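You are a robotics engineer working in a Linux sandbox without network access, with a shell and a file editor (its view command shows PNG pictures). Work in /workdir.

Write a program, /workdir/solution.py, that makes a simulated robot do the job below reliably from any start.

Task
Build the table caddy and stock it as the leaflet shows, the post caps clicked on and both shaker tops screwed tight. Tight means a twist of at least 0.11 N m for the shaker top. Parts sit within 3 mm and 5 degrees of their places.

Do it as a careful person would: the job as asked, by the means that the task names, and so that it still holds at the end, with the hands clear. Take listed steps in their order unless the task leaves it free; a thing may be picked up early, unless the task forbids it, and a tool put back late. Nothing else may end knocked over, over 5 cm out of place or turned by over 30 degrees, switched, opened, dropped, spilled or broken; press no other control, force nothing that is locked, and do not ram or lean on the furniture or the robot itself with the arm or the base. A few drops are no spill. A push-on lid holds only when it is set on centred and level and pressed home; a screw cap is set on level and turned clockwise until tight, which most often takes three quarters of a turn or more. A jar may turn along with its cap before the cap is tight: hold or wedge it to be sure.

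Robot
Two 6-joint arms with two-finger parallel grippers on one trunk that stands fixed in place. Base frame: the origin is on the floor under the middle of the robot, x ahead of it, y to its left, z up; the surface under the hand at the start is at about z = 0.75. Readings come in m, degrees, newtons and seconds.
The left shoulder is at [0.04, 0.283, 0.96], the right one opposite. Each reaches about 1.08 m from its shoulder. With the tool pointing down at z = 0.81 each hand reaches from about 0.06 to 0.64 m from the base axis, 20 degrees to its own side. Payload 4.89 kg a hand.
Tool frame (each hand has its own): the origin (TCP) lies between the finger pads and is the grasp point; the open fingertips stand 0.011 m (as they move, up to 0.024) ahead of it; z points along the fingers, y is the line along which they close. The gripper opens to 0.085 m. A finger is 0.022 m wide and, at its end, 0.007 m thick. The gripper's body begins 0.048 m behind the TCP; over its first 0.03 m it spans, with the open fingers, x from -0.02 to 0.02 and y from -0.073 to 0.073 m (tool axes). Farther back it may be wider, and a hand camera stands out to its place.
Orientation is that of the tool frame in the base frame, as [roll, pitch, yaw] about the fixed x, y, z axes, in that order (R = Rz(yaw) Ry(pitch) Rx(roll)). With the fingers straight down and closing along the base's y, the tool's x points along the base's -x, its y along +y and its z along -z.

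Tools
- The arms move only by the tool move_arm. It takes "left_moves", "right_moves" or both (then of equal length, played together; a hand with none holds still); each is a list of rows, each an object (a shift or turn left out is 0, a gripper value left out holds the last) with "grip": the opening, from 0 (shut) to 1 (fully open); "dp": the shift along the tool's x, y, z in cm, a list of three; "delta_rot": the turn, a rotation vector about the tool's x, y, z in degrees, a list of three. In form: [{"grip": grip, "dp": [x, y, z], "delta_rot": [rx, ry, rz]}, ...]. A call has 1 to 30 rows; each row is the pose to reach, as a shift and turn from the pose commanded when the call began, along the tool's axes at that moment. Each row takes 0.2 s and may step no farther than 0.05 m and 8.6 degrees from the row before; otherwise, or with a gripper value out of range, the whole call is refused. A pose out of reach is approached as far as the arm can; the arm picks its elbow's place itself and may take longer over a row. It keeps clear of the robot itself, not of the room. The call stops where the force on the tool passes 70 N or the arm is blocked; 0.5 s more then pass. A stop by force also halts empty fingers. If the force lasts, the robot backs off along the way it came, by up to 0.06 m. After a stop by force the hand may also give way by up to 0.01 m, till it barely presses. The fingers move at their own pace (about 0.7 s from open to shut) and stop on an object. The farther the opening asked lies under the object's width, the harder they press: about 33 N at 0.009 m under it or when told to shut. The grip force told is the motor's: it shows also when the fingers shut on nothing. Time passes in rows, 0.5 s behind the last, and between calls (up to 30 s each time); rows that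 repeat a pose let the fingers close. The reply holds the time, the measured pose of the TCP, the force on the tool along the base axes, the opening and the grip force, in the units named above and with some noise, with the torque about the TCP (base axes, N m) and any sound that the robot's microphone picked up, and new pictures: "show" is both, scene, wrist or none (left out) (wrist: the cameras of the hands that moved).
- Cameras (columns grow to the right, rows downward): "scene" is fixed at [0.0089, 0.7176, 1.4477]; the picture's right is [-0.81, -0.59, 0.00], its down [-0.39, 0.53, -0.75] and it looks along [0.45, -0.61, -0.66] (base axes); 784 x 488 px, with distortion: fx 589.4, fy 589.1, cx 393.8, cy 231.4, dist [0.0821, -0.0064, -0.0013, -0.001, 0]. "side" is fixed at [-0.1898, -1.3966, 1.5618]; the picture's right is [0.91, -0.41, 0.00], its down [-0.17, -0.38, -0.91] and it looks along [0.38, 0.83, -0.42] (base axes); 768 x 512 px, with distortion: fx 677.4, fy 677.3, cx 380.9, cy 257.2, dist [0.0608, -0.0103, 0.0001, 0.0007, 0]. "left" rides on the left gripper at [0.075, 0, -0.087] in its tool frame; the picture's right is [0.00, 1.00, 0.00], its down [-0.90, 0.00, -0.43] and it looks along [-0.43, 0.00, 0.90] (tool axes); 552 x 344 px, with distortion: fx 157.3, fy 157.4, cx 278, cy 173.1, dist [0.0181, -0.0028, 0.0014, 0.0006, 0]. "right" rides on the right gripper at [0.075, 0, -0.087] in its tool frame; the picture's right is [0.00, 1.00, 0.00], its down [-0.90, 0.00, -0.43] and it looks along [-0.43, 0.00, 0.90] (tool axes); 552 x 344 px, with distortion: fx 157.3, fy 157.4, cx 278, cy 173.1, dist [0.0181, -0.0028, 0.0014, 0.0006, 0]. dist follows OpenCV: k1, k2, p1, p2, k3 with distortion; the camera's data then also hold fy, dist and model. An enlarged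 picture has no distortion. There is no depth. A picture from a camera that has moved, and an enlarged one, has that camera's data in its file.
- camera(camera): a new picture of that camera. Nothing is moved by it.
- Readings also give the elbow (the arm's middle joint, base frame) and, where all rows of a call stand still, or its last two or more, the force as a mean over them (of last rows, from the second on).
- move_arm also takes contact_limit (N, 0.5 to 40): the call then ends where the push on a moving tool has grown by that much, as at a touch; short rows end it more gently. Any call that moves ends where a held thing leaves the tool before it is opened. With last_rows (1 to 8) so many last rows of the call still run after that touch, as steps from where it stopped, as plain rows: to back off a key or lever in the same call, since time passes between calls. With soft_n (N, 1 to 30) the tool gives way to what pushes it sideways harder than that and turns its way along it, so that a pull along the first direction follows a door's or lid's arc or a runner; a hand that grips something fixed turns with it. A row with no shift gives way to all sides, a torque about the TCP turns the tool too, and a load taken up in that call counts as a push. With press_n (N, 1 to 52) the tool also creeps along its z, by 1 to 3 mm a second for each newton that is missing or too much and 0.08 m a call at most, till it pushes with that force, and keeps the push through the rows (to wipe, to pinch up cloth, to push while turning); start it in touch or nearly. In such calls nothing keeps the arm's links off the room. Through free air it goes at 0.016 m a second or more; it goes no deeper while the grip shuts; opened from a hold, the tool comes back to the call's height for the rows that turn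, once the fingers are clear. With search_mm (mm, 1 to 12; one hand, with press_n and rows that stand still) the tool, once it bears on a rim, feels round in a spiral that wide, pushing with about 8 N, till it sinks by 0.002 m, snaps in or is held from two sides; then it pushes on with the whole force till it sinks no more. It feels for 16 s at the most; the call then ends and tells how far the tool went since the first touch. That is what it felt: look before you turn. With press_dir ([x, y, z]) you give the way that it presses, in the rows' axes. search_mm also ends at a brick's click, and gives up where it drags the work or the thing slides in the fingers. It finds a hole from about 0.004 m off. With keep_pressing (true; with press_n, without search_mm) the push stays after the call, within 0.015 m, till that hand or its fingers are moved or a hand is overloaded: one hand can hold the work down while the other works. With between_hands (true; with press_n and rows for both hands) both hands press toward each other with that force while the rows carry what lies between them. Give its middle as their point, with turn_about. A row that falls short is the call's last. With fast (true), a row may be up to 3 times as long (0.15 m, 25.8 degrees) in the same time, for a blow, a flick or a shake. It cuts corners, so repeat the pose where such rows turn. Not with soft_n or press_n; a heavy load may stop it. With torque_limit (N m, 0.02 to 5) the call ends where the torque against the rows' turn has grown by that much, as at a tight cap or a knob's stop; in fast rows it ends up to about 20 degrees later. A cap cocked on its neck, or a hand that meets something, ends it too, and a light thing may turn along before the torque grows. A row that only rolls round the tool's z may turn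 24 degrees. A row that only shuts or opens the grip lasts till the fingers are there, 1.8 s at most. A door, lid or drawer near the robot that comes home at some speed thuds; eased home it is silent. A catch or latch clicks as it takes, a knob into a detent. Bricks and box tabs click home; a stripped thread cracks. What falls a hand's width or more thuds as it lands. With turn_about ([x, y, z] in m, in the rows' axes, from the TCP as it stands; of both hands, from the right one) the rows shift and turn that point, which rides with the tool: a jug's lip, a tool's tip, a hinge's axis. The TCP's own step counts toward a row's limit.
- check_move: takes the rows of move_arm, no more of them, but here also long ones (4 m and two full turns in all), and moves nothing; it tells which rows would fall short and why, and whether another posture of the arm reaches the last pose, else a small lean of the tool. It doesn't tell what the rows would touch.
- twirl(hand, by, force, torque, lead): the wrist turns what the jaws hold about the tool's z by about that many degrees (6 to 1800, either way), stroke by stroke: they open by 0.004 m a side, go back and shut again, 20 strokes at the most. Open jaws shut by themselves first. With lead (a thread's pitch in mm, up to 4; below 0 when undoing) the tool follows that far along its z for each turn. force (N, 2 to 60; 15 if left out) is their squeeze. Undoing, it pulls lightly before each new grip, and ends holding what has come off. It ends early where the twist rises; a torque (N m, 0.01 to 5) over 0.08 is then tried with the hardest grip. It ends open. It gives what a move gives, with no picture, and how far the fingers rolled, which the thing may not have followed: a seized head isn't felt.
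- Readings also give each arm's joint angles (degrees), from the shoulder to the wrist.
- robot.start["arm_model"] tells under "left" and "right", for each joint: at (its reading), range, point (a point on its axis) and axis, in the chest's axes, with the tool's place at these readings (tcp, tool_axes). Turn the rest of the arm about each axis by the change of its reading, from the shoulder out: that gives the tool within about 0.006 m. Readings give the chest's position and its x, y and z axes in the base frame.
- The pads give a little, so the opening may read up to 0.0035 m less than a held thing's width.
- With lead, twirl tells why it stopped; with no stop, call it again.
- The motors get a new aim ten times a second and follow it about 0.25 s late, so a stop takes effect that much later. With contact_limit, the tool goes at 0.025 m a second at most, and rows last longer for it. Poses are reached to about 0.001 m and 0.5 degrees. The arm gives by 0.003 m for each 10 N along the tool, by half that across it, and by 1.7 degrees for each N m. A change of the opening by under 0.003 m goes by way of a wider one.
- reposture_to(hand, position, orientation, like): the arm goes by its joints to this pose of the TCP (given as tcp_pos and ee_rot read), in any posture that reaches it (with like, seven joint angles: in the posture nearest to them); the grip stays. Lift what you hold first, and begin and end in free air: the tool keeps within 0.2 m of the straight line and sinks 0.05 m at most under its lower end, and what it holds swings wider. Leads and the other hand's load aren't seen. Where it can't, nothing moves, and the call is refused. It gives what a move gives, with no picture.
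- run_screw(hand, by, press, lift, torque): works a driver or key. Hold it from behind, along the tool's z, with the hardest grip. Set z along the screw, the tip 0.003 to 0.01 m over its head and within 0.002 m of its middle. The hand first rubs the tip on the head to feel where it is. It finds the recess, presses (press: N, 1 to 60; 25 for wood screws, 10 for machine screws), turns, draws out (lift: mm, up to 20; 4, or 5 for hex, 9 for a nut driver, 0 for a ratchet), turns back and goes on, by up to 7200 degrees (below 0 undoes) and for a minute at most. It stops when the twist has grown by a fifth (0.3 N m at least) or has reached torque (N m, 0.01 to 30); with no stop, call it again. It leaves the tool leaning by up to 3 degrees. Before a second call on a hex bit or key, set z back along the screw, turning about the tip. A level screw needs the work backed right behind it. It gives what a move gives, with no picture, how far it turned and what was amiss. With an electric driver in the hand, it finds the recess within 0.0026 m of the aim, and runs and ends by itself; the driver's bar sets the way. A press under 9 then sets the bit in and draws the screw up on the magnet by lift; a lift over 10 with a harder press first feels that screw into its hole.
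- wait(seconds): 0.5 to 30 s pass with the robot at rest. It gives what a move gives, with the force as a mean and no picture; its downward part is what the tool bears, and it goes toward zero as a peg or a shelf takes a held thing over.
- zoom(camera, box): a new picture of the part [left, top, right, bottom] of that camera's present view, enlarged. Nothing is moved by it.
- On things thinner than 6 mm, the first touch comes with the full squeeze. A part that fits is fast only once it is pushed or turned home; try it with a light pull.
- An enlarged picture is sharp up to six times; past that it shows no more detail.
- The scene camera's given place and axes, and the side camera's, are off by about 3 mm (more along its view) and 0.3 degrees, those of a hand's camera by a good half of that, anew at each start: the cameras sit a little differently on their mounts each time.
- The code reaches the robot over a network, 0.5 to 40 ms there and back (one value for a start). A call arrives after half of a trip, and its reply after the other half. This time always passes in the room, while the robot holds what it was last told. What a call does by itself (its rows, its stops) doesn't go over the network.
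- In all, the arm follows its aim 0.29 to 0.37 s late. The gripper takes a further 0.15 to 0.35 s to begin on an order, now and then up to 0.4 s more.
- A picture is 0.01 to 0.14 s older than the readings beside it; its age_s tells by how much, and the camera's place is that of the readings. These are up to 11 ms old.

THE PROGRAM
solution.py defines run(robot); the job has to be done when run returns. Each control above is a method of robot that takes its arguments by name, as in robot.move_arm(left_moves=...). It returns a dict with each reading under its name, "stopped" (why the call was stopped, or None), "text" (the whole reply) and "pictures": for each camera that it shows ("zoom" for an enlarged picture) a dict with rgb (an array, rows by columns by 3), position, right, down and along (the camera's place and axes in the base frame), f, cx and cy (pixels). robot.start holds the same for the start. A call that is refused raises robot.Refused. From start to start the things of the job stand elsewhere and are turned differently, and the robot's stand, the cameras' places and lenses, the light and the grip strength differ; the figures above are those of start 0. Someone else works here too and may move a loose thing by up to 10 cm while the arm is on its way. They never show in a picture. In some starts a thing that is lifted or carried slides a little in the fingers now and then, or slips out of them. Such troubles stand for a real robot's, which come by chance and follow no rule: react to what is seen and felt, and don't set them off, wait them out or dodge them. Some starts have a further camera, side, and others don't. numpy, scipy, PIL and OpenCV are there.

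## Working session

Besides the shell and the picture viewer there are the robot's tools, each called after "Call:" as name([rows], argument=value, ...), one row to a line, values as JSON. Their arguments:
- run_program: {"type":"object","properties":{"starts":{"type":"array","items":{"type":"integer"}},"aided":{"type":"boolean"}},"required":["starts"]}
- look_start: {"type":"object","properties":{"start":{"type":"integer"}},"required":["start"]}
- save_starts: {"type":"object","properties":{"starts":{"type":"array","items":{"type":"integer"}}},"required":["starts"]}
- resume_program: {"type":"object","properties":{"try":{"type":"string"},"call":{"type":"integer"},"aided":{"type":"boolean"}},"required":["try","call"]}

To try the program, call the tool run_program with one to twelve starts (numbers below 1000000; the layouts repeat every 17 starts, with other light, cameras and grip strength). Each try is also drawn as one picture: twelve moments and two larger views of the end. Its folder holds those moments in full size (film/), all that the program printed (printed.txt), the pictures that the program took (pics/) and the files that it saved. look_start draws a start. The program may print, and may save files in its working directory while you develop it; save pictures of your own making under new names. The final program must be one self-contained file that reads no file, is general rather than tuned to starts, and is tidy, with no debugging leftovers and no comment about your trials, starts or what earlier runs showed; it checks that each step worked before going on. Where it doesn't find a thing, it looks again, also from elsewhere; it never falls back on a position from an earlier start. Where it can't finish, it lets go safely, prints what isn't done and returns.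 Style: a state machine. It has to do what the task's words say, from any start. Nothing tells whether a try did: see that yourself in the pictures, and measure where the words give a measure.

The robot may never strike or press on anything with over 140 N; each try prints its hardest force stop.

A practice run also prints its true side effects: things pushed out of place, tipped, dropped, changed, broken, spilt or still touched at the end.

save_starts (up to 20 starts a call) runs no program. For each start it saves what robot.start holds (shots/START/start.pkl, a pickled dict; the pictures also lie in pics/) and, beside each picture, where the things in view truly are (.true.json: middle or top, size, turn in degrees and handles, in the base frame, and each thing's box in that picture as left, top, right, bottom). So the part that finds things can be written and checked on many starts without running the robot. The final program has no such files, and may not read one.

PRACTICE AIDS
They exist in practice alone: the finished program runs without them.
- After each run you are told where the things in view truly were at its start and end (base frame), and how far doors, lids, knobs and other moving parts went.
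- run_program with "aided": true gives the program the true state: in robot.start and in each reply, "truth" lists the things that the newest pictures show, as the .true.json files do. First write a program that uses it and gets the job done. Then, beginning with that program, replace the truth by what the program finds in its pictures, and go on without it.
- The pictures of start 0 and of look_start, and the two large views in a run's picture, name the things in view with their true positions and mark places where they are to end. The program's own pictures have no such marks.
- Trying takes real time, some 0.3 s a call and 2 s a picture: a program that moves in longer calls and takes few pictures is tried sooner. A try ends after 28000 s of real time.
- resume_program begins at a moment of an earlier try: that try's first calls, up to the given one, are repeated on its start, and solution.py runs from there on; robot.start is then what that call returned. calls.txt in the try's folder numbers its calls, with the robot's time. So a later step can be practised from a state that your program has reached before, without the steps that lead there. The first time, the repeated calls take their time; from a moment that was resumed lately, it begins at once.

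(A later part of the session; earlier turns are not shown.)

View /workdir/tmp/a.png

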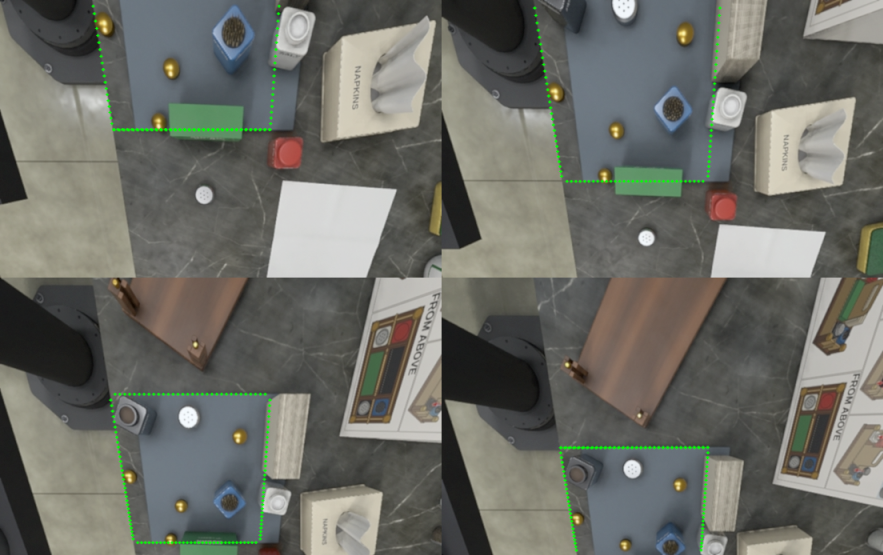

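```bash
cd /workdir && wc -l dev/src/*.py && cat dev/src/45_find.py && grep -n "MAT" dev/src/*.py
```

```text
   124 dev/src/10_geom.py
   143 dev/src/20_shape.py
   158 dev/src/30_parts.py
   187 dev/src/40_sight.py
   228 dev/src/45_find.py
   236 dev/src/50_arm.py
   176 dev/src/60_world.py
   146 dev/src/65_moves.py
   222 dev/src/67_finder.py
    61 dev/src/70_grasp.py
   257 dev/src/75_hands.py
   178 dev/src/80_fitter.py
   291 dev/src/90_job.py
  2407 total


# ------------------------------------------------------------ finding a thing

RANDOM = np.random.default_rng(0)
QUARTER_TURNS = pose(Rotation.create_group("O").as_matrix())
CELL = 0.004
GRID = np.stack(np.meshgrid(np.arange(0.16, 1.0, CELL), np.arange(-0.72, 0.76, CELL), [TABLE], indexing="ij"), -1)[:, :, 0]


def cells(points):
    """The cells of GRID under the points."""
    index = np.round((points[..., :2] - GRID[0, 0, :2]) / CELL).astype(int)
    return np.clip(index[..., 0], 0, GRID.shape[0] - 1), np.clip(index[..., 1], 0, GRID.shape[1] - 1)


def relief(sweeps):
    """Heights above the table (NaN where unseen), from stereo between successive views of sweeps along y."""
    layer, pixel, votes = 0.008, 1.7 * MM, np.zeros((*GRID.shape[:2], 36), np.float32)
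    matcher = cv2.StereoSGBM_create(-4, 64, 5, P1=400, P2=3000, disp12MaxDiff=1, uniquenessRatio=12,
                                    speckleWindowSize=60, speckleRange=1, mode=cv2.STEREO_SGBM_MODE_HH)
    for sweep in sweeps:
        for pair in itertools.pairwise(sorted(sweep, key=lambda view: view.eye[1])):
            first, second = pair
            plane = np.stack(np.meshgrid(np.arange(0.1, 1.05, pixel), first.eye[1] + np.arange(-0.32, 0.32, pixel),
                                         [TABLE], indexing="ij"), -1)[:, :, 0]
            pixels = [view.project(plane).astype(np.float32) for view in pair]
            flats = [cv2.remap(view.tone, uv, None, cv2.INTER_LINEAR) for view, uv in zip(pair, pixels)]
            both = first.within(pixels[0]) & second.within(pixels[1])
            parallax = matcher.compute(*(cv2.convertScaleAbs(f, alpha=110 / np.median(f[both])) for f in flats)) / 16 * pixel
            keep = first.within(pixels[0], 6) & (parallax > -3 * pixel)
            keep &= second.within(second.project(plane - parallax[..., None] * Y), 6)
            rise = parallax[keep] / (parallax[keep] + second.eye[1] - first.eye[1])
            points = plane[keep] + rise[:, None] * (first.eye - plane[keep])
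            hits = np.zeros(votes.shape, np.uint8)
            hits[(*cells(points), np.clip(np.round((points[:, 2] - TABLE) / layer).astype(int), 0, 35))] = 1
            votes += ndimage.maximum_filter(hits, (1, 1, 3))
    solid = ndimage.uniform_filter(votes, (3, 3, 1)) > 1.7
    heights = solid.any(2) * np.maximum(34 - np.argmax(solid[..., ::-1], 2), 0) * layer
    covered = sum(view.within(view.project(GRID)) for sweep in sweeps for view in sweep) > 3
    return np.where(covered | solid.any(2), heights, np.nan)


def find_leaflet(heights):
    """The pose of the leaflet with the space behind it, as a list of one or none.  It shows in the relief as a long slope."""
    def densest(values, width):
        marks = np.arange(-1, 1, 0.002)
        counts = np.searchsorted(np.sort(values), marks + width / 2) - np.searchsorted(np.sort(values), marks - width / 2)
        return counts.max(), marks[counts == counts.max()].mean()

    points = (GRID + heights[..., None] * Z)[(heights > 0.018) & (GRID[..., 0] > 0.6)]
    leans = shift(z=TABLE) @ spin(Z, np.arange(-25, 26)) @ spin(Y, LEAFLET_LEAN)
    lean = max(leans, key=lambda T: densest(apply(inv(T), points)[:, 0], 0.01)[0])
    local, size = apply(inv(lean), points), LEAFLET.shape.high
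    depth = densest(local[:, 0], 0.01)[1]
    count, middle = densest(local[np.abs(local[:, 0] - depth) < 0.005, 1], 2 * size[1])
    return [lean @ shift(depth + size[0], middle, depth * math.tan(math.radians(LEAFLET_LEAN)))] * int(count > 150)


def blobs(kind, views, heights):
    """Spots on the table, likeliest first, where the views agree on a blob of the kind's colour (and height)."""
    middle = min(kind.shape.middle[2] + 4 * MM, 0.04)
    share, seen = 0, 0
    for view in views:
        pixels = view.project(GRID + middle * Z)
        share, seen = share + view.sample(view.likeness(kind.colour), pixels), seen + view.within(pixels)
    share = share / np.maximum(seen, 1)
    if kind in (*POTS, TOP):
        share += 0.6 * (np.abs(heights - 0.02) < 0.015 if kind is TOP else np.abs(heights - 0.065) < 0.035)
    size = kind.blob / CELL
    blob = ndimage.gaussian_filter(share, 0.7 * size) - 0.8 * ndimage.gaussian_filter(share, 2.2 * size)
    peaks = (blob == ndimage.maximum_filter(blob, int(1 + 2 * size))) & (blob > 0.03) & (GRID[..., 1] < 0.62) & (np.abs(GRID[..., 0] - 0.5) < 0.3)
    return (GRID[peaks] + middle * Z)[np.argsort(-blob[peaks])]


def facing(views, point, count=4):
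    """Up to count views, spread over those that show the point."""
    shown = sorted((view for view in views if view.within(view.project(point), 15)), key=lambda view: view.eye[1])
    return [shown[k] for k in np.unique(np.linspace(0, len(shown) - 1, count).round().astype(int))] if shown else []


def resemblance(kind, poses, views):
    """A score for each pose, near 1 for the true one.  A thing is likelier to stand than to lean or lie."""
    batches = np.array_split(poses, 1 + len(poses) // 1000)
    edges, shown, within, inside, around, outline = np.hstack([sum(view.resemblance(kind, batch) for view in views) for batch in batches])
    contrast = within / np.maximum(inside, 40) - around / np.maximum(outline, 20)
    return edges / np.maximum(shown, 60) + kind.tint * contrast - 0.04 * np.minimum(tilt(poses) / 15, 1)


def colouring(kind, T, views):
    """From 0 to 1: how much of the thing has the colour of its kind."""
    within, inside = sum(view.resemblance(kind, T[None]) for view in views)[2:4, 0]
    return within / max(inside, 1)


def stands_out(kind, T, heights):
    """From 0 to 1: how well the relief rises with the thing and falls off around it."""
    within, middle = apply(T, kind.inside), at(T, kind.shape.middle)
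    around = middle + (kind.shape.reach + 0.008) * apply(spin(Z, np.arange(0, 360, 15)), X[None])[:, 0]
    return np.mean(heights[cells(within)] > within[:, 2] - TABLE - 0.007) * np.mean(~(heights[cells(around)] > middle[2] - TABLE + 0.012))


def grounded(shape, poses, highest=0.02):
    """The poses, raised or lowered till the thing's lowest point is on the table, or at most so high above it."""
    foot = apply(poses, shape.hull)[..., 2].min(-1) - TABLE
    return moved(poses, (np.clip(foot, 0, highest) - foot)[..., None] * Z)


def jostled(shape, poses, free):
    motion = RANDOM.standard_normal((len(poses), 6)) @ free.T
    return moved(turned(poses, motion[:, 3:], at(poses, shape.middle)), motion[:, :3])


def breed(kind, poses, views, free, resting=True):
    """Breed the likeliest of the poses for some rounds, with ever smaller changes.  Gives the best score and pose."""
    for size in 0.62 ** np.arange(6):
        scores = resemblance(kind, poses, views)
        best = poses[np.argsort(-scores)[:int(5 + 35 * size)]]
        young = jostled(kind.shape, np.repeat(best, 400 // len(best), 0), free * size)
        if resting:
            rolled = best[0] @ shift(*kind.shape.middle) @ QUARTER_TURNS @ shift(*-kind.shape.middle)
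            young = grounded(kind.shape, np.concatenate([young, rolled]))
        poses = np.concatenate([best, young])
    return scores.max(), kind.righted(best[0])


def search(kind, spot, views, enough=9.0):
    """The best score and pose of a thing that stands, leans or lies near a spot."""
    count, results = 6000 if kind in FLAT else 1200, []
    rests = [np.eye(4), spin(X, RANDOM.uniform(10, 50, count)) @ spin(Z, 90 * RANDOM.integers(0, 4, count)),
             RANDOM.choice(QUARTER_TURNS[tilt(QUARTER_TURNS) > 45], count)]
    for rest in rests[:1] if kind in FLAT else rests:
        poses = spin(Z, RANDOM.uniform(0, 360, count)) @ rest @ shift(*-kind.shape.middle)
        poses = grounded(kind.shape, moved(poses, spot + RANDOM.normal(0, 0.3 * kind.blob + MM, (count, 3))), 0)
        if kind in FLAT:
            results.append(breed(kind, poses, views, freedom((10, 10, 0), (0, 0, 6))))
        else:
            results.append(breed(kind, moved(poses, Z * 8 * MM * RANDOM.integers(0, 2, (count, 1))), views, freedom(3, 7)))
        if results[-1][0] > enough:
            break
    return max(results, key=lambda result: result[0])


def best_fit(shape, starts, views, free, others, reaches=(10, 6, 4, 3)):
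    """The best of the fits from several starts; the first start has a small lead."""
    rough = [fit(shape, T, views, free, others, reaches[:-1]) for T in starts]
    best = max(range(len(rough)), key=lambda k: rough[k].support + 0.02 * (k == 0))
    return fit(shape, rough[best].pose, views, free, others, reaches[-1:] * 2)


def hovering(shape, T):
    """How high a thing's lowest point is above the nearest of the usual supports."""
    return min(apply(T, shape.hull)[:, 2].min() - TABLE - np.array([0, MAT_TOP, FLOOR * MM]), key=abs)


def level(shape, T):
    """The pose with its most nearly level face made level, resting on the nearest of the usual supports."""
    up = T[:3, np.argmax(np.abs(T[2, :3]))]
    T = turned(T, swing(up * np.sign(up[2]), Z), at(T, shape.middle))
    return moved(T, -hovering(shape, T) * Z)


def pierced(T, views):
    """For a shaker top at a pose: 1 if its middle hole shows, -1 if it should but does not, 0 if it is turned away."""
    crown, ring = TOP.shape.high * Z, at(spin(Z, np.arange(0, 360, 45)), MM * X)
    shows = []
    for view in views:
        if T[:3, 2] @ unit(view.eye - at(T, crown)) > 0.7:
            pixels = view.project(apply(T, crown + np.stack([0.6 * ring, 3.5 * ring])))
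            hole, around = cv2.remap(view.tone, pixels.astype(np.float32), None, cv2.INTER_LINEAR).mean(-1)
            shows.append(1 if hole.min() < 0.9 * np.median(around) else -1)
    return max(shows, default=0)


def merit(kind, result, views):
    """The support of a fit, with what speaks for or against its pose.  A lid on its head looks much like one that hovers."""
    off = abs(hovering(kind.shape, result.pose)) / MM
    score = result.support - 0.03 * (tilt(kind.righted(result.pose)) > 60) - 0.06 * np.clip(off - 1, 0, 3) * (off < 8)
    return score + 0.15 * pierced(result.pose, views) if kind is TOP else score


def identify(kind, guess, views, others):
    """The best fit of a loose thing near a guessed pose, from close views."""
    shape, reaches = kind.shape, (10, 6, 4, 3, 2)
    if kind in BOARDS and tilt(guess) < 4:
        standing = fit(shape, guess, views, freedom((2, 1, 0.3), (2, 0.02, 0.7), guess), others, reaches)
        if standing.support > 0.6:
            return standing
    finds = [search(kind, at(guess, shape.middle), views, 0.9)]
    if apply(guess, shape.hull)[:, 2].min() > TABLE + 0.02:
        finds.append(breed(kind, jostled(shape, np.repeat([guess], 1200, 0), freedom(6, 25)), views, freedom(3, 7), resting=False))
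    found = max(finds, key=lambda result: result[0])[1]
    starts = [found, level(shape, found), guess]
    if kind in LIDS:
        leans = spin(Z, np.arange(0, 360, 45))[:, None] @ spin(Y, np.array([25, 50, 90, 145]))
        starts += list(shift(*at(found, shape.middle)) @ leans.reshape(-1, 4, 4) @ shift(*-shape.middle))
    if kind in (*LIDS, END, DIVIDER):
        starts += [moved(turned(found, math.pi * found[:3, 1], at(found, shape.middle)), Z * rise * MM) for rise in (-3, 0, 3)]
    fits = [fit(shape, T, views, freedom(3, 10 if kind in LIDS else 3), others, reaches) for T in starts]
    best = max(fits, key=lambda result: merit(kind, result, views))
    resting = level(shape, best.pose)
    if norm(apply(resting, shape.hull) - apply(best.pose, shape.hull)).max() < 4 * MM:
        resting = fit(shape, resting, views, freedom((2, 2, 0.2), (0.1, 0.1, 3)), others, reaches[1:])
        best = resting if resting.support > best.support - 0.05 else best
    return best._replace(pose=kind.righted(best.pose))


def detect(kind, views, heights, taken, tries, least=0.3):
    """Likely poses of things of a kind, with their scores, best first, away from the (shape, pose) pairs that are taken."""
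    def vacant(point):
        return kind in FLAT or all(shape.distance(at(inv(T), point)[None])[0] > 3 * MM for shape, T in taken)

    found = []
    for spot in [spot for spot in blobs(kind, views, heights) if vacant(spot) and facing(views, spot)][:tries]:
        near = facing(views, spot)
        score, T = search(kind, spot, near, 0.9)
        if kind is FULL_RACK:
            slots = [T @ spin(Z, turn) @ shift(y=slot * 43 * MM) for turn in (0, 180) for slot in (-2, -1, 0, 1, 2)]
            score, T = max((breed(kind, S[None], near, freedom((6, 6, 0), (0, 0, 3))) for S in slots), key=lambda result: result[0])
        if kind in (*POTS, *LIDS, CARTON):
            score += 0.3 * (stands_out(kind, T, heights) - 0.7)
        found.append((score, T))
    kept = []
    for score, T in sorted(found, key=lambda entry: -entry[0]):
        middle = at(T, kind.shape.middle)
        if score > least and vacant(middle) and all(norm((middle - at(S, kind.shape.middle))[:2]) > 0.02 for _, S in kept):
            kept.append((score, T))
    return kept
dev/src/30_parts.py:8:MAT_TOP = 8 * MM
dev/src/30_parts.py:83:    shape = box_shape(258, 258, MAT_TOP / MM, spacing=8)
dev/src/30_parts.py:126:MAT = Kind("mat", mat_shape(), SLATE, 90)
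dev/src/30_parts.py:145:FLAT, POTS, LIDS = (BASE, MAT, EMPTY_RACK, FULL_RACK), (SALT, PEPPER, CHILLI, PICKS, SHAKER), (CAP, TOP)
dev/src/45_find.py:153:    return min(apply(T, shape.hull)[:, 2].min() - TABLE - np.array([0, MAT_TOP, FLOOR * MM]), key=abs)
dev/src/60_world.py:85:            if part.sure or part.kind in (MAT, EMPTY_RACK):
dev/src/60_world.py:87:            if part.kind is not MAT:
dev/src/60_world.py:102:            if thing.kind is MAT:
dev/src/60_world.py:105:                levels[inside] = MAT_TOP
dev/src/67_finder.py:90:        for kind, tries in ((FULL_RACK, 3), (MAT, 1)):
dev/src/67_finder.py:93:                self.parts += [Part(MAT, T)] if kind is MAT else [Part(EMPTY_RACK, T), *(Part(board, T @ seat(x, y, 8)) for board, x, y in RACK)]
```

```bash
cd /workdir && cat dev/src/67_finder.py && cat tmp/t23.py
```

```text
# ------------------------------------------------------ keeping track of the parts

KIT = {CARTON: 1, WAD: 1, CHILLI: 1, SALT: 1, PICKS: 1, PEPPER: 1, TOP: 2, CAP: 4}
SWEEPS = (0.53, 0.4, 0.66)


class Finder(Body):
    """Finding the parts, and measuring how they lie: on the table, in the hand and in the caddy."""

    def __init__(self, robot):
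        super().__init__(robot)
        self.base = Part(BASE, spin(Z, -90))
        self.parts = self.world.parts
        self.parts.append(self.base)
        self.fruitless = collections.Counter()

    def loose(self, *kinds):
        return [part for part in self.parts if part.loose and part.kind in kinds]

    def screens(self, *parts):
        """What may hide the parts: all others but those that are merely suspected."""
        return self.world.shapes(*parts, *(other for other in self.loose(*KIT) if not other.sure))

    def looks(self, part):
        """The shape that a part shows, and what may hide it.  The base shows as one with the parts that are fixed on it."""
        members = [other for other in self.parts if part is self.base and other.seat is not None and other.kind in FIXED]
        shape = Shape()
        for kind, T in [(part.kind, np.eye(4)), *((member.kind, member.seat) for member in members)]:
            shape.add(kind.shape, T)
        return shape.finish(), self.screens(part, *members)

    def sweep(self, x, y=None):
        """Look down from a row of places across the whole table, or about y.  Gives the pictures and the relief."""
        rows = [(arm, 0.04 + arm.side * np.arange(-0.04, 0.61, 0.08)) for arm in self.arms]
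        if y is not None:
            rows = [(next(arm for arm in self.handiest((x, y)) if not arm.load), y + np.arange(-0.2, 0.21, 0.08))]
        sweeps = []
        for arm, ys in rows:
            self.park(self.world.other(arm))
            R = (spin(Z, 90 * arm.side) @ DOWN)[:3, :3]
            poses = pose(R, np.outer(ys, Y) + (x, 0, 1.24) - R @ CAMERA[:3, 3])
            sweeps.append([])
            for T in poses[arm.slack(poses) > 2]:
                if self.has_room(arm, T, 0.02):
                    self.travel(arm, T, rest=2)
                    sweeps[-1].append(self.zoom(arm, (140, 0, 416, 172)))
            if y is None:
                arm.camera.cast = np.median(np.vstack([view.hues[::4, 150:400:4, :2] for view in sweeps[-1]]), (0, 1))
        heights = relief(sweeps)
        self.world.note_relief(heights)
        return sum(sweeps, []), heights

    def move_caddy(self, T):
        """Take the base to be at a new pose, with all that sits on it."""
        change, self.base.pose = T @ inv(self.base.pose), T
        for part in self.parts:
            if part.seat is not None:
                part.pose = change @ part.pose

    def find_base(self):
        """Sweep the table till the base is found, and calibrate the cameras on it.  Gives the last sweep."""
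        for x in SWEEPS:
            views, heights = self.sweep(x)
            for _, T in detect(BASE, views, heights, [], 2):
                self.base.pose = T if heading(T) < 0 else T @ spin(Z, 180)
                self.world.note_relief()
                result = self.calibrate(self.base)
                if result.support > 0.45:
                    self.base.pose, self.base.sure = result.pose, True
                    return views, heights
                for arm in self.arms:
                    arm.camera.mount = np.zeros(6)
        raise Trouble("the base is not to be seen")

    def match_caddy(self, views, play):
        """The best fit of the caddy to some pictures: where it was, or some play (mm) from there."""
        if not views:
            raise Trouble("the caddy cannot be looked at")
        (shape, screens), before = self.looks(self.base), self.base.pose
        poses = jostled(shape, np.repeat([before], 200 * play, 0), freedom((play, play, 0), (0, 0, play / 2)))
        found = breed(Kind("caddy", shape, WALNUT, 60, tint=0), poses, views, freedom((10, 10, 0), (0, 0, 5)), resting=False)[1]
        screens = screens if self.base.sure else ()
        return best_fit(shape, [before, found], views, freedom((2, 2, 0.02), (0, 0, 1)), screens, (12, 8, 5, 3))

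    def take_stock(self, views, heights):
        """Put on the model what a sweep shows of the leaflet, the rack, the mat and the loose parts."""
        self.parts += [Part(LEAFLET, T, sure=True) for T in find_leaflet(self.world.heights)]
        for kind, tries in ((FULL_RACK, 3), (MAT, 1)):
            for _, T in detect(kind, views, heights, [], tries)[:1]:
                T = fit(kind.shape, T, facing(views, T[:3, 3], 6), freedom((4, 4, 0.3), (0.01, 0.01, 2)), (), (6, 4, 3, 2)).pose
                self.parts += [Part(MAT, T)] if kind is MAT else [Part(EMPTY_RACK, T), *(Part(board, T @ seat(x, y, 8)) for board, x, y in RACK)]
        for kind, count in KIT.items():
            taken = [(part.kind.shape, part.pose) for part in self.parts if part.kind not in FLAT]
            self.parts += [Part(kind, T) for _, T in detect(kind, views, heights, taken, count + 6)[:count]]
        self.world.note_relief()

    def study(self, part):
        """Look closely at a loose part from two sides.  If it is not there, it is struck from the model."""
        kind, views = part.kind, []
        radius = max(0.05, kind.shape.reach * (0.75 if kind in BOARDS else 1) + 0.012)
        points = apply(part.pose, kind.inside[:8]) * (1, 1, 0) + part.hull[:, 2].max() * Z
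        for side in (1, -1):
            if kind in BOARDS and tilt(part.pose) < 45:
                directions = [way for way in bearings((62,), 15) if side * way @ part.pose[:3, 1] > 0.35]
            else:
                directions = [way for way in OVERHEAD if all(way @ unit(view.eye - part.middle) < 0.92 for view in views)]
            arm = self.go_to_see(points, radius, directions, (0.26, 0.33), [part])
            views += [self.peek(arm, part.middle, radius)] if arm else []
        if views:
            result = identify(kind, part.pose, views, self.screens(part))
            part.pose = result.pose
            rivals = [other for other in self.parts if other is not part and other.kind not in FLAT and part.clashes(other)]
            colour = 1 if kind in BOARDS else colouring(kind, part.pose, views)
            possible = result.count > 30 and not any(other.sure for other in rivals)
            part.likeness = possible * min(result.support / (0.52 if kind in LIDS else 0.42), colour / 0.2)
            part.sure = part.likeness > 1
        for phantom in rivals if part.sure else [part]:
            self.parts.remove(phantom)
        self.world.note_relief()
        return part.sure

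    def seek(self, kind, near=None):
        """Sweep the table, first near a point, till a further part of the kind is found and confirmed, or nearly so."""
        rows, misses = [(x, None) for x in SWEEPS], []
        if near is not None:
            rows.insert(0, (np.clip(near[0], *SWEEPS[1:]), np.clip(near[1], -0.4, 0.4)))
        for row in rows:
            views, heights = self.sweep(*row)
            taken = [(part.kind.shape, part.pose) for part in self.parts if part.kind not in FLAT and (part.sure or part.kind is kind)]
            suspects = [Part(kind, T) for _, T in detect(kind, views, heights, taken, 12, least=0.1)]
            for part in [part for part in suspects if all(norm(part.middle - miss.middle) > 0.015 for miss in misses)][:4]:
                misses.append(part)
                self.parts.append(part)
                if self.study(part):
                    return part
        self.fruitless[kind] += 1
        for part in sorted(misses, key=lambda miss: -miss.likeness):
            if part.likeness > 0.8:
                part.sure = True
                self.parts.append(part)
                return part
        raise Trouble(f"a {kind.name} is not to be found")

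    def confirm(self, part):
        """The part, measured afresh if there is any doubt; or another of its kind, if it has gone."""
        if part.sure or self.study(part):
            return part
        found = self.seek(part.kind, part.middle)
        found.failures = part.failures
        return found

    def still_there(self, arm, part, point, radius=0.05):
        """Whether a last look, from where the hand is, shows the part's edges near a point where they are expected."""
        shape, screens = self.looks(part)
        result = fit(shape, part.pose, [self.peek(arm, point, radius)], freedom((2, 2, 0.1), (0.1, 0.1, 2)), screens, (10, 6, 4, 3))
        least, most = (0.45, 2 * MM) if part is self.base else (0.3, 2.5 * MM)
        return result.count < 12 or (result.support > least and norm(at(result.pose @ inv(part.pose), point) - point) < most)

    def caddy_views(self, arm):
        return [self.peek(arm, at(self.base.pose, (x, 0, 0.055)), 0.095) for x in (-0.065, 0.065)]

    def refit_base(self, views):
        result = self.match_caddy(views, 15)
        if result.support < 0.3 or norm(apply(result.pose, BASE.shape.hull) - self.base.hull).max() > 0.012:
            self.base.sure = False
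            raise Trouble("the caddy is not where it was")
        self.move_caddy(result.pose)

    def refit_load(self, arm, watcher=None):
        """Measure how the load sits in the fingers, by the hand's own camera and that of a watching arm.  Tells whether it could."""
        part = arm.load
        shape, lookers = part.kind.shape, [looker for looker in (arm, watcher) if looker]
        views = [self.peek(looker, part.middle, shape.reach + 0.012) for looker in lookers]
        free = freedom((3, 0.3, 3), (0.2, 3, 0.2), arm.tcp)
        starts = [part.pose, breed(part.kind, part.pose[None], views, 2 * free, resting=False)[1]]
        result = best_fit(shape, starts, views, free, self.screens(part), (14, 8, 5, 3))
        if measured := result.support > (0.52 if part.kind is CAP else 0.3):
            part.pose, part.grasp = result.pose, part.grasp._replace(tool=inv(result.pose) @ arm.tcp)
        return measured

    def watch(self, part, also=np.zeros((0, 3))):
        """Bring the free hand's camera to where it sees a face of the held part, and some further points.  Gives its arm, if any."""
        points = np.vstack([apply(part.pose, part.kind.inside[:8]), also])
        directions = ASLANT[np.abs(ASLANT @ part.pose[:3, 1]) > 0.35]
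        return self.go_to_see(points, 0.09, directions, (0.32, 0.42), [part, self.base])

    def view_caddy(self, parts):
        """Pictures of the caddy and close ones of some parts in it, from both sides of its handle.  The base is measured afresh."""
        views, close, all_round = [], [], np.vstack([bearings((66,), 15), bearings((55,), 15)])
        for side in (1, -1):
            points = apply(self.base.pose, [(x, side * 0.03, 0.09) for x in (-0.1, -0.075, 0.075, 0.1)])
            directions = all_round[side * all_round @ self.base.pose[:3, 1] > 0.25]
            if arm := self.go_to_see(points, 0.09, directions, (0.3, 0.38), [part for part in self.parts if not part.loose]):
                views += self.caddy_views(arm)
                close += [self.peek(arm, part.middle + 0.02 * Z, part.kind.shape.reach) for part in parts]
        self.refit_base(views)
        return views, close

    def examine(self, part, views):
        """Measure a part in the caddy.  Tells whether it is there at all."""
        nominal = self.base.pose @ part.seat
        starts, reaches = [nominal], (7, 5, 3, 2)
        if part.kind in POTS:
            starts, reaches = nominal @ spin(Z, np.array([0, -7, 7, -14, 14, -21, 21, -28, 28])), (15, 9, 5, 3, 2)
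        elif part.kind in PACKS:
            starts, reaches = [nominal @ shift(x * MM, y * MM) for x, y in ((0, 0), (4, 0), (-4, 0), (0, 4), (0, -4))], (9, 5, 3, 2)
        elif part.kind is DIVIDER:
            starts = nominal @ spin(Z, np.array([0, -7, 7]))
        result = best_fit(part.kind.shape, starts, views, freedom((2, 2, 0.3), (0.05, 0.05, 3), nominal), self.screens(part), reaches)
        if result.count > 20:
            part.pose = result.pose
        return result.count <= 20 or result.support > 0.3

    def found_seated(self, part):
        """Whether a close look shows a part in its place in the caddy after all; if not, it counts as loose again."""
        seat, part.seat, part.sure = part.seat, None, False
        if self.study(part) and norm((part.pose - self.base.pose @ seat)[:3, 3]) < 0.009 and tilt(part.pose) < 5:
            part.seat = seat
            part.pose = min(part.pose @ turns(part.kind), key=lambda T: angle_between(T, self.base.pose @ seat))
        return part.seat is not None
import sys,glob; sys.path.insert(0,'dev')
import ov; m=ov.m
globals().update({k:v for k,v in m.__dict__.items() if not k.startswith('__') and k!='print'})
job,_=restore(glob.glob('runs/054_start163/ck/0469_take*')[0])
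part=job.part; seat=job.target(); W=job.world
print(desc(seat),[(q.kind.name,(q.middle*1e3).round().tolist()) for q in job.parts if q.seat is None], W.corner())
for arm in job.arms:
    for grasp in SETTING_GRASPS[CAP]:
        tools=seat@turns(CAP)@grasp.tool
        sl=np.minimum(arm.slack(tools), arm.slack(moved(tools, job.headroom(seat))))
        el=W.elbow_room(arm,hand(OPEN),tools,W.other(arm).parking)
        g=job.sweep_gap(hand(grasp.width + 0.004), tools, Z, np.arange(0, 0.1, 0.016), [part])
        print(arm.name,'slack',(sl>2).sum(),'elbow',(el>.02).sum(),'gap',(g>.0006).sum(),'max %.4f'%g.max(),'all',((sl>2)&(el>.02)&(g>.0006)).sum(),'takings',len(job.takings(arm,part,grasp)))
img=np.zeros((*GRID.shape[:2],3),np.uint8); img[footprint(GRID[W.table],0)]=60
for q in job.parts: img[footprint(q.hull,0)]=(120,120,120) if q.kind in FLAT else (0,200,0)
img[W.clutter>0]=(0,0,255); img[cells(seat[None,:3,3])]=(255,255,0)
c=np.argwhere(W.clutter>0); d=norm((GRID[W.clutter>0]-seat[:3,3])[:,:2]); k=np.argsort(d)[:3]; print(GRID[W.clutter>0][k],W.clutter[W.clutter>0][k],d[k]); d=norm((GRID[W.clutter>0]-part.middle)[:,:2]); k=np.argsort(d)[:3]; print(GRID[W.clutter>0][k],W.clutter[W.clutter>0][k],d[k])
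cv2.imwrite('tmp/a.png',cv2.resize(img[::-1,::-1],None,fx=2,fy=2,interpolation=0))
for run in ('054_start163','053_start146'):
    j,_=restore(sorted(glob.glob(f'runs/{run}/ck/*_count*'))[0]); print(run,[desc(q.pose) for q in j.parts if q.kind is MAT])
from mont import mont
f,(name,a,k,r)=ov.load('054_start163/rec/*detect_MAT*')[0]; print([(round(s,2),desc(T)) for s,T in r])
mat=[q for q in job.parts if q.kind is MAT][0]; out=[]
for v in facing(a[1],mat.pose[:3,3],4): out.append(ov.draw(v,MAT.shape,mat.pose,()))
mont(out,2,'tmp/a.png',0.8,0.8)
```

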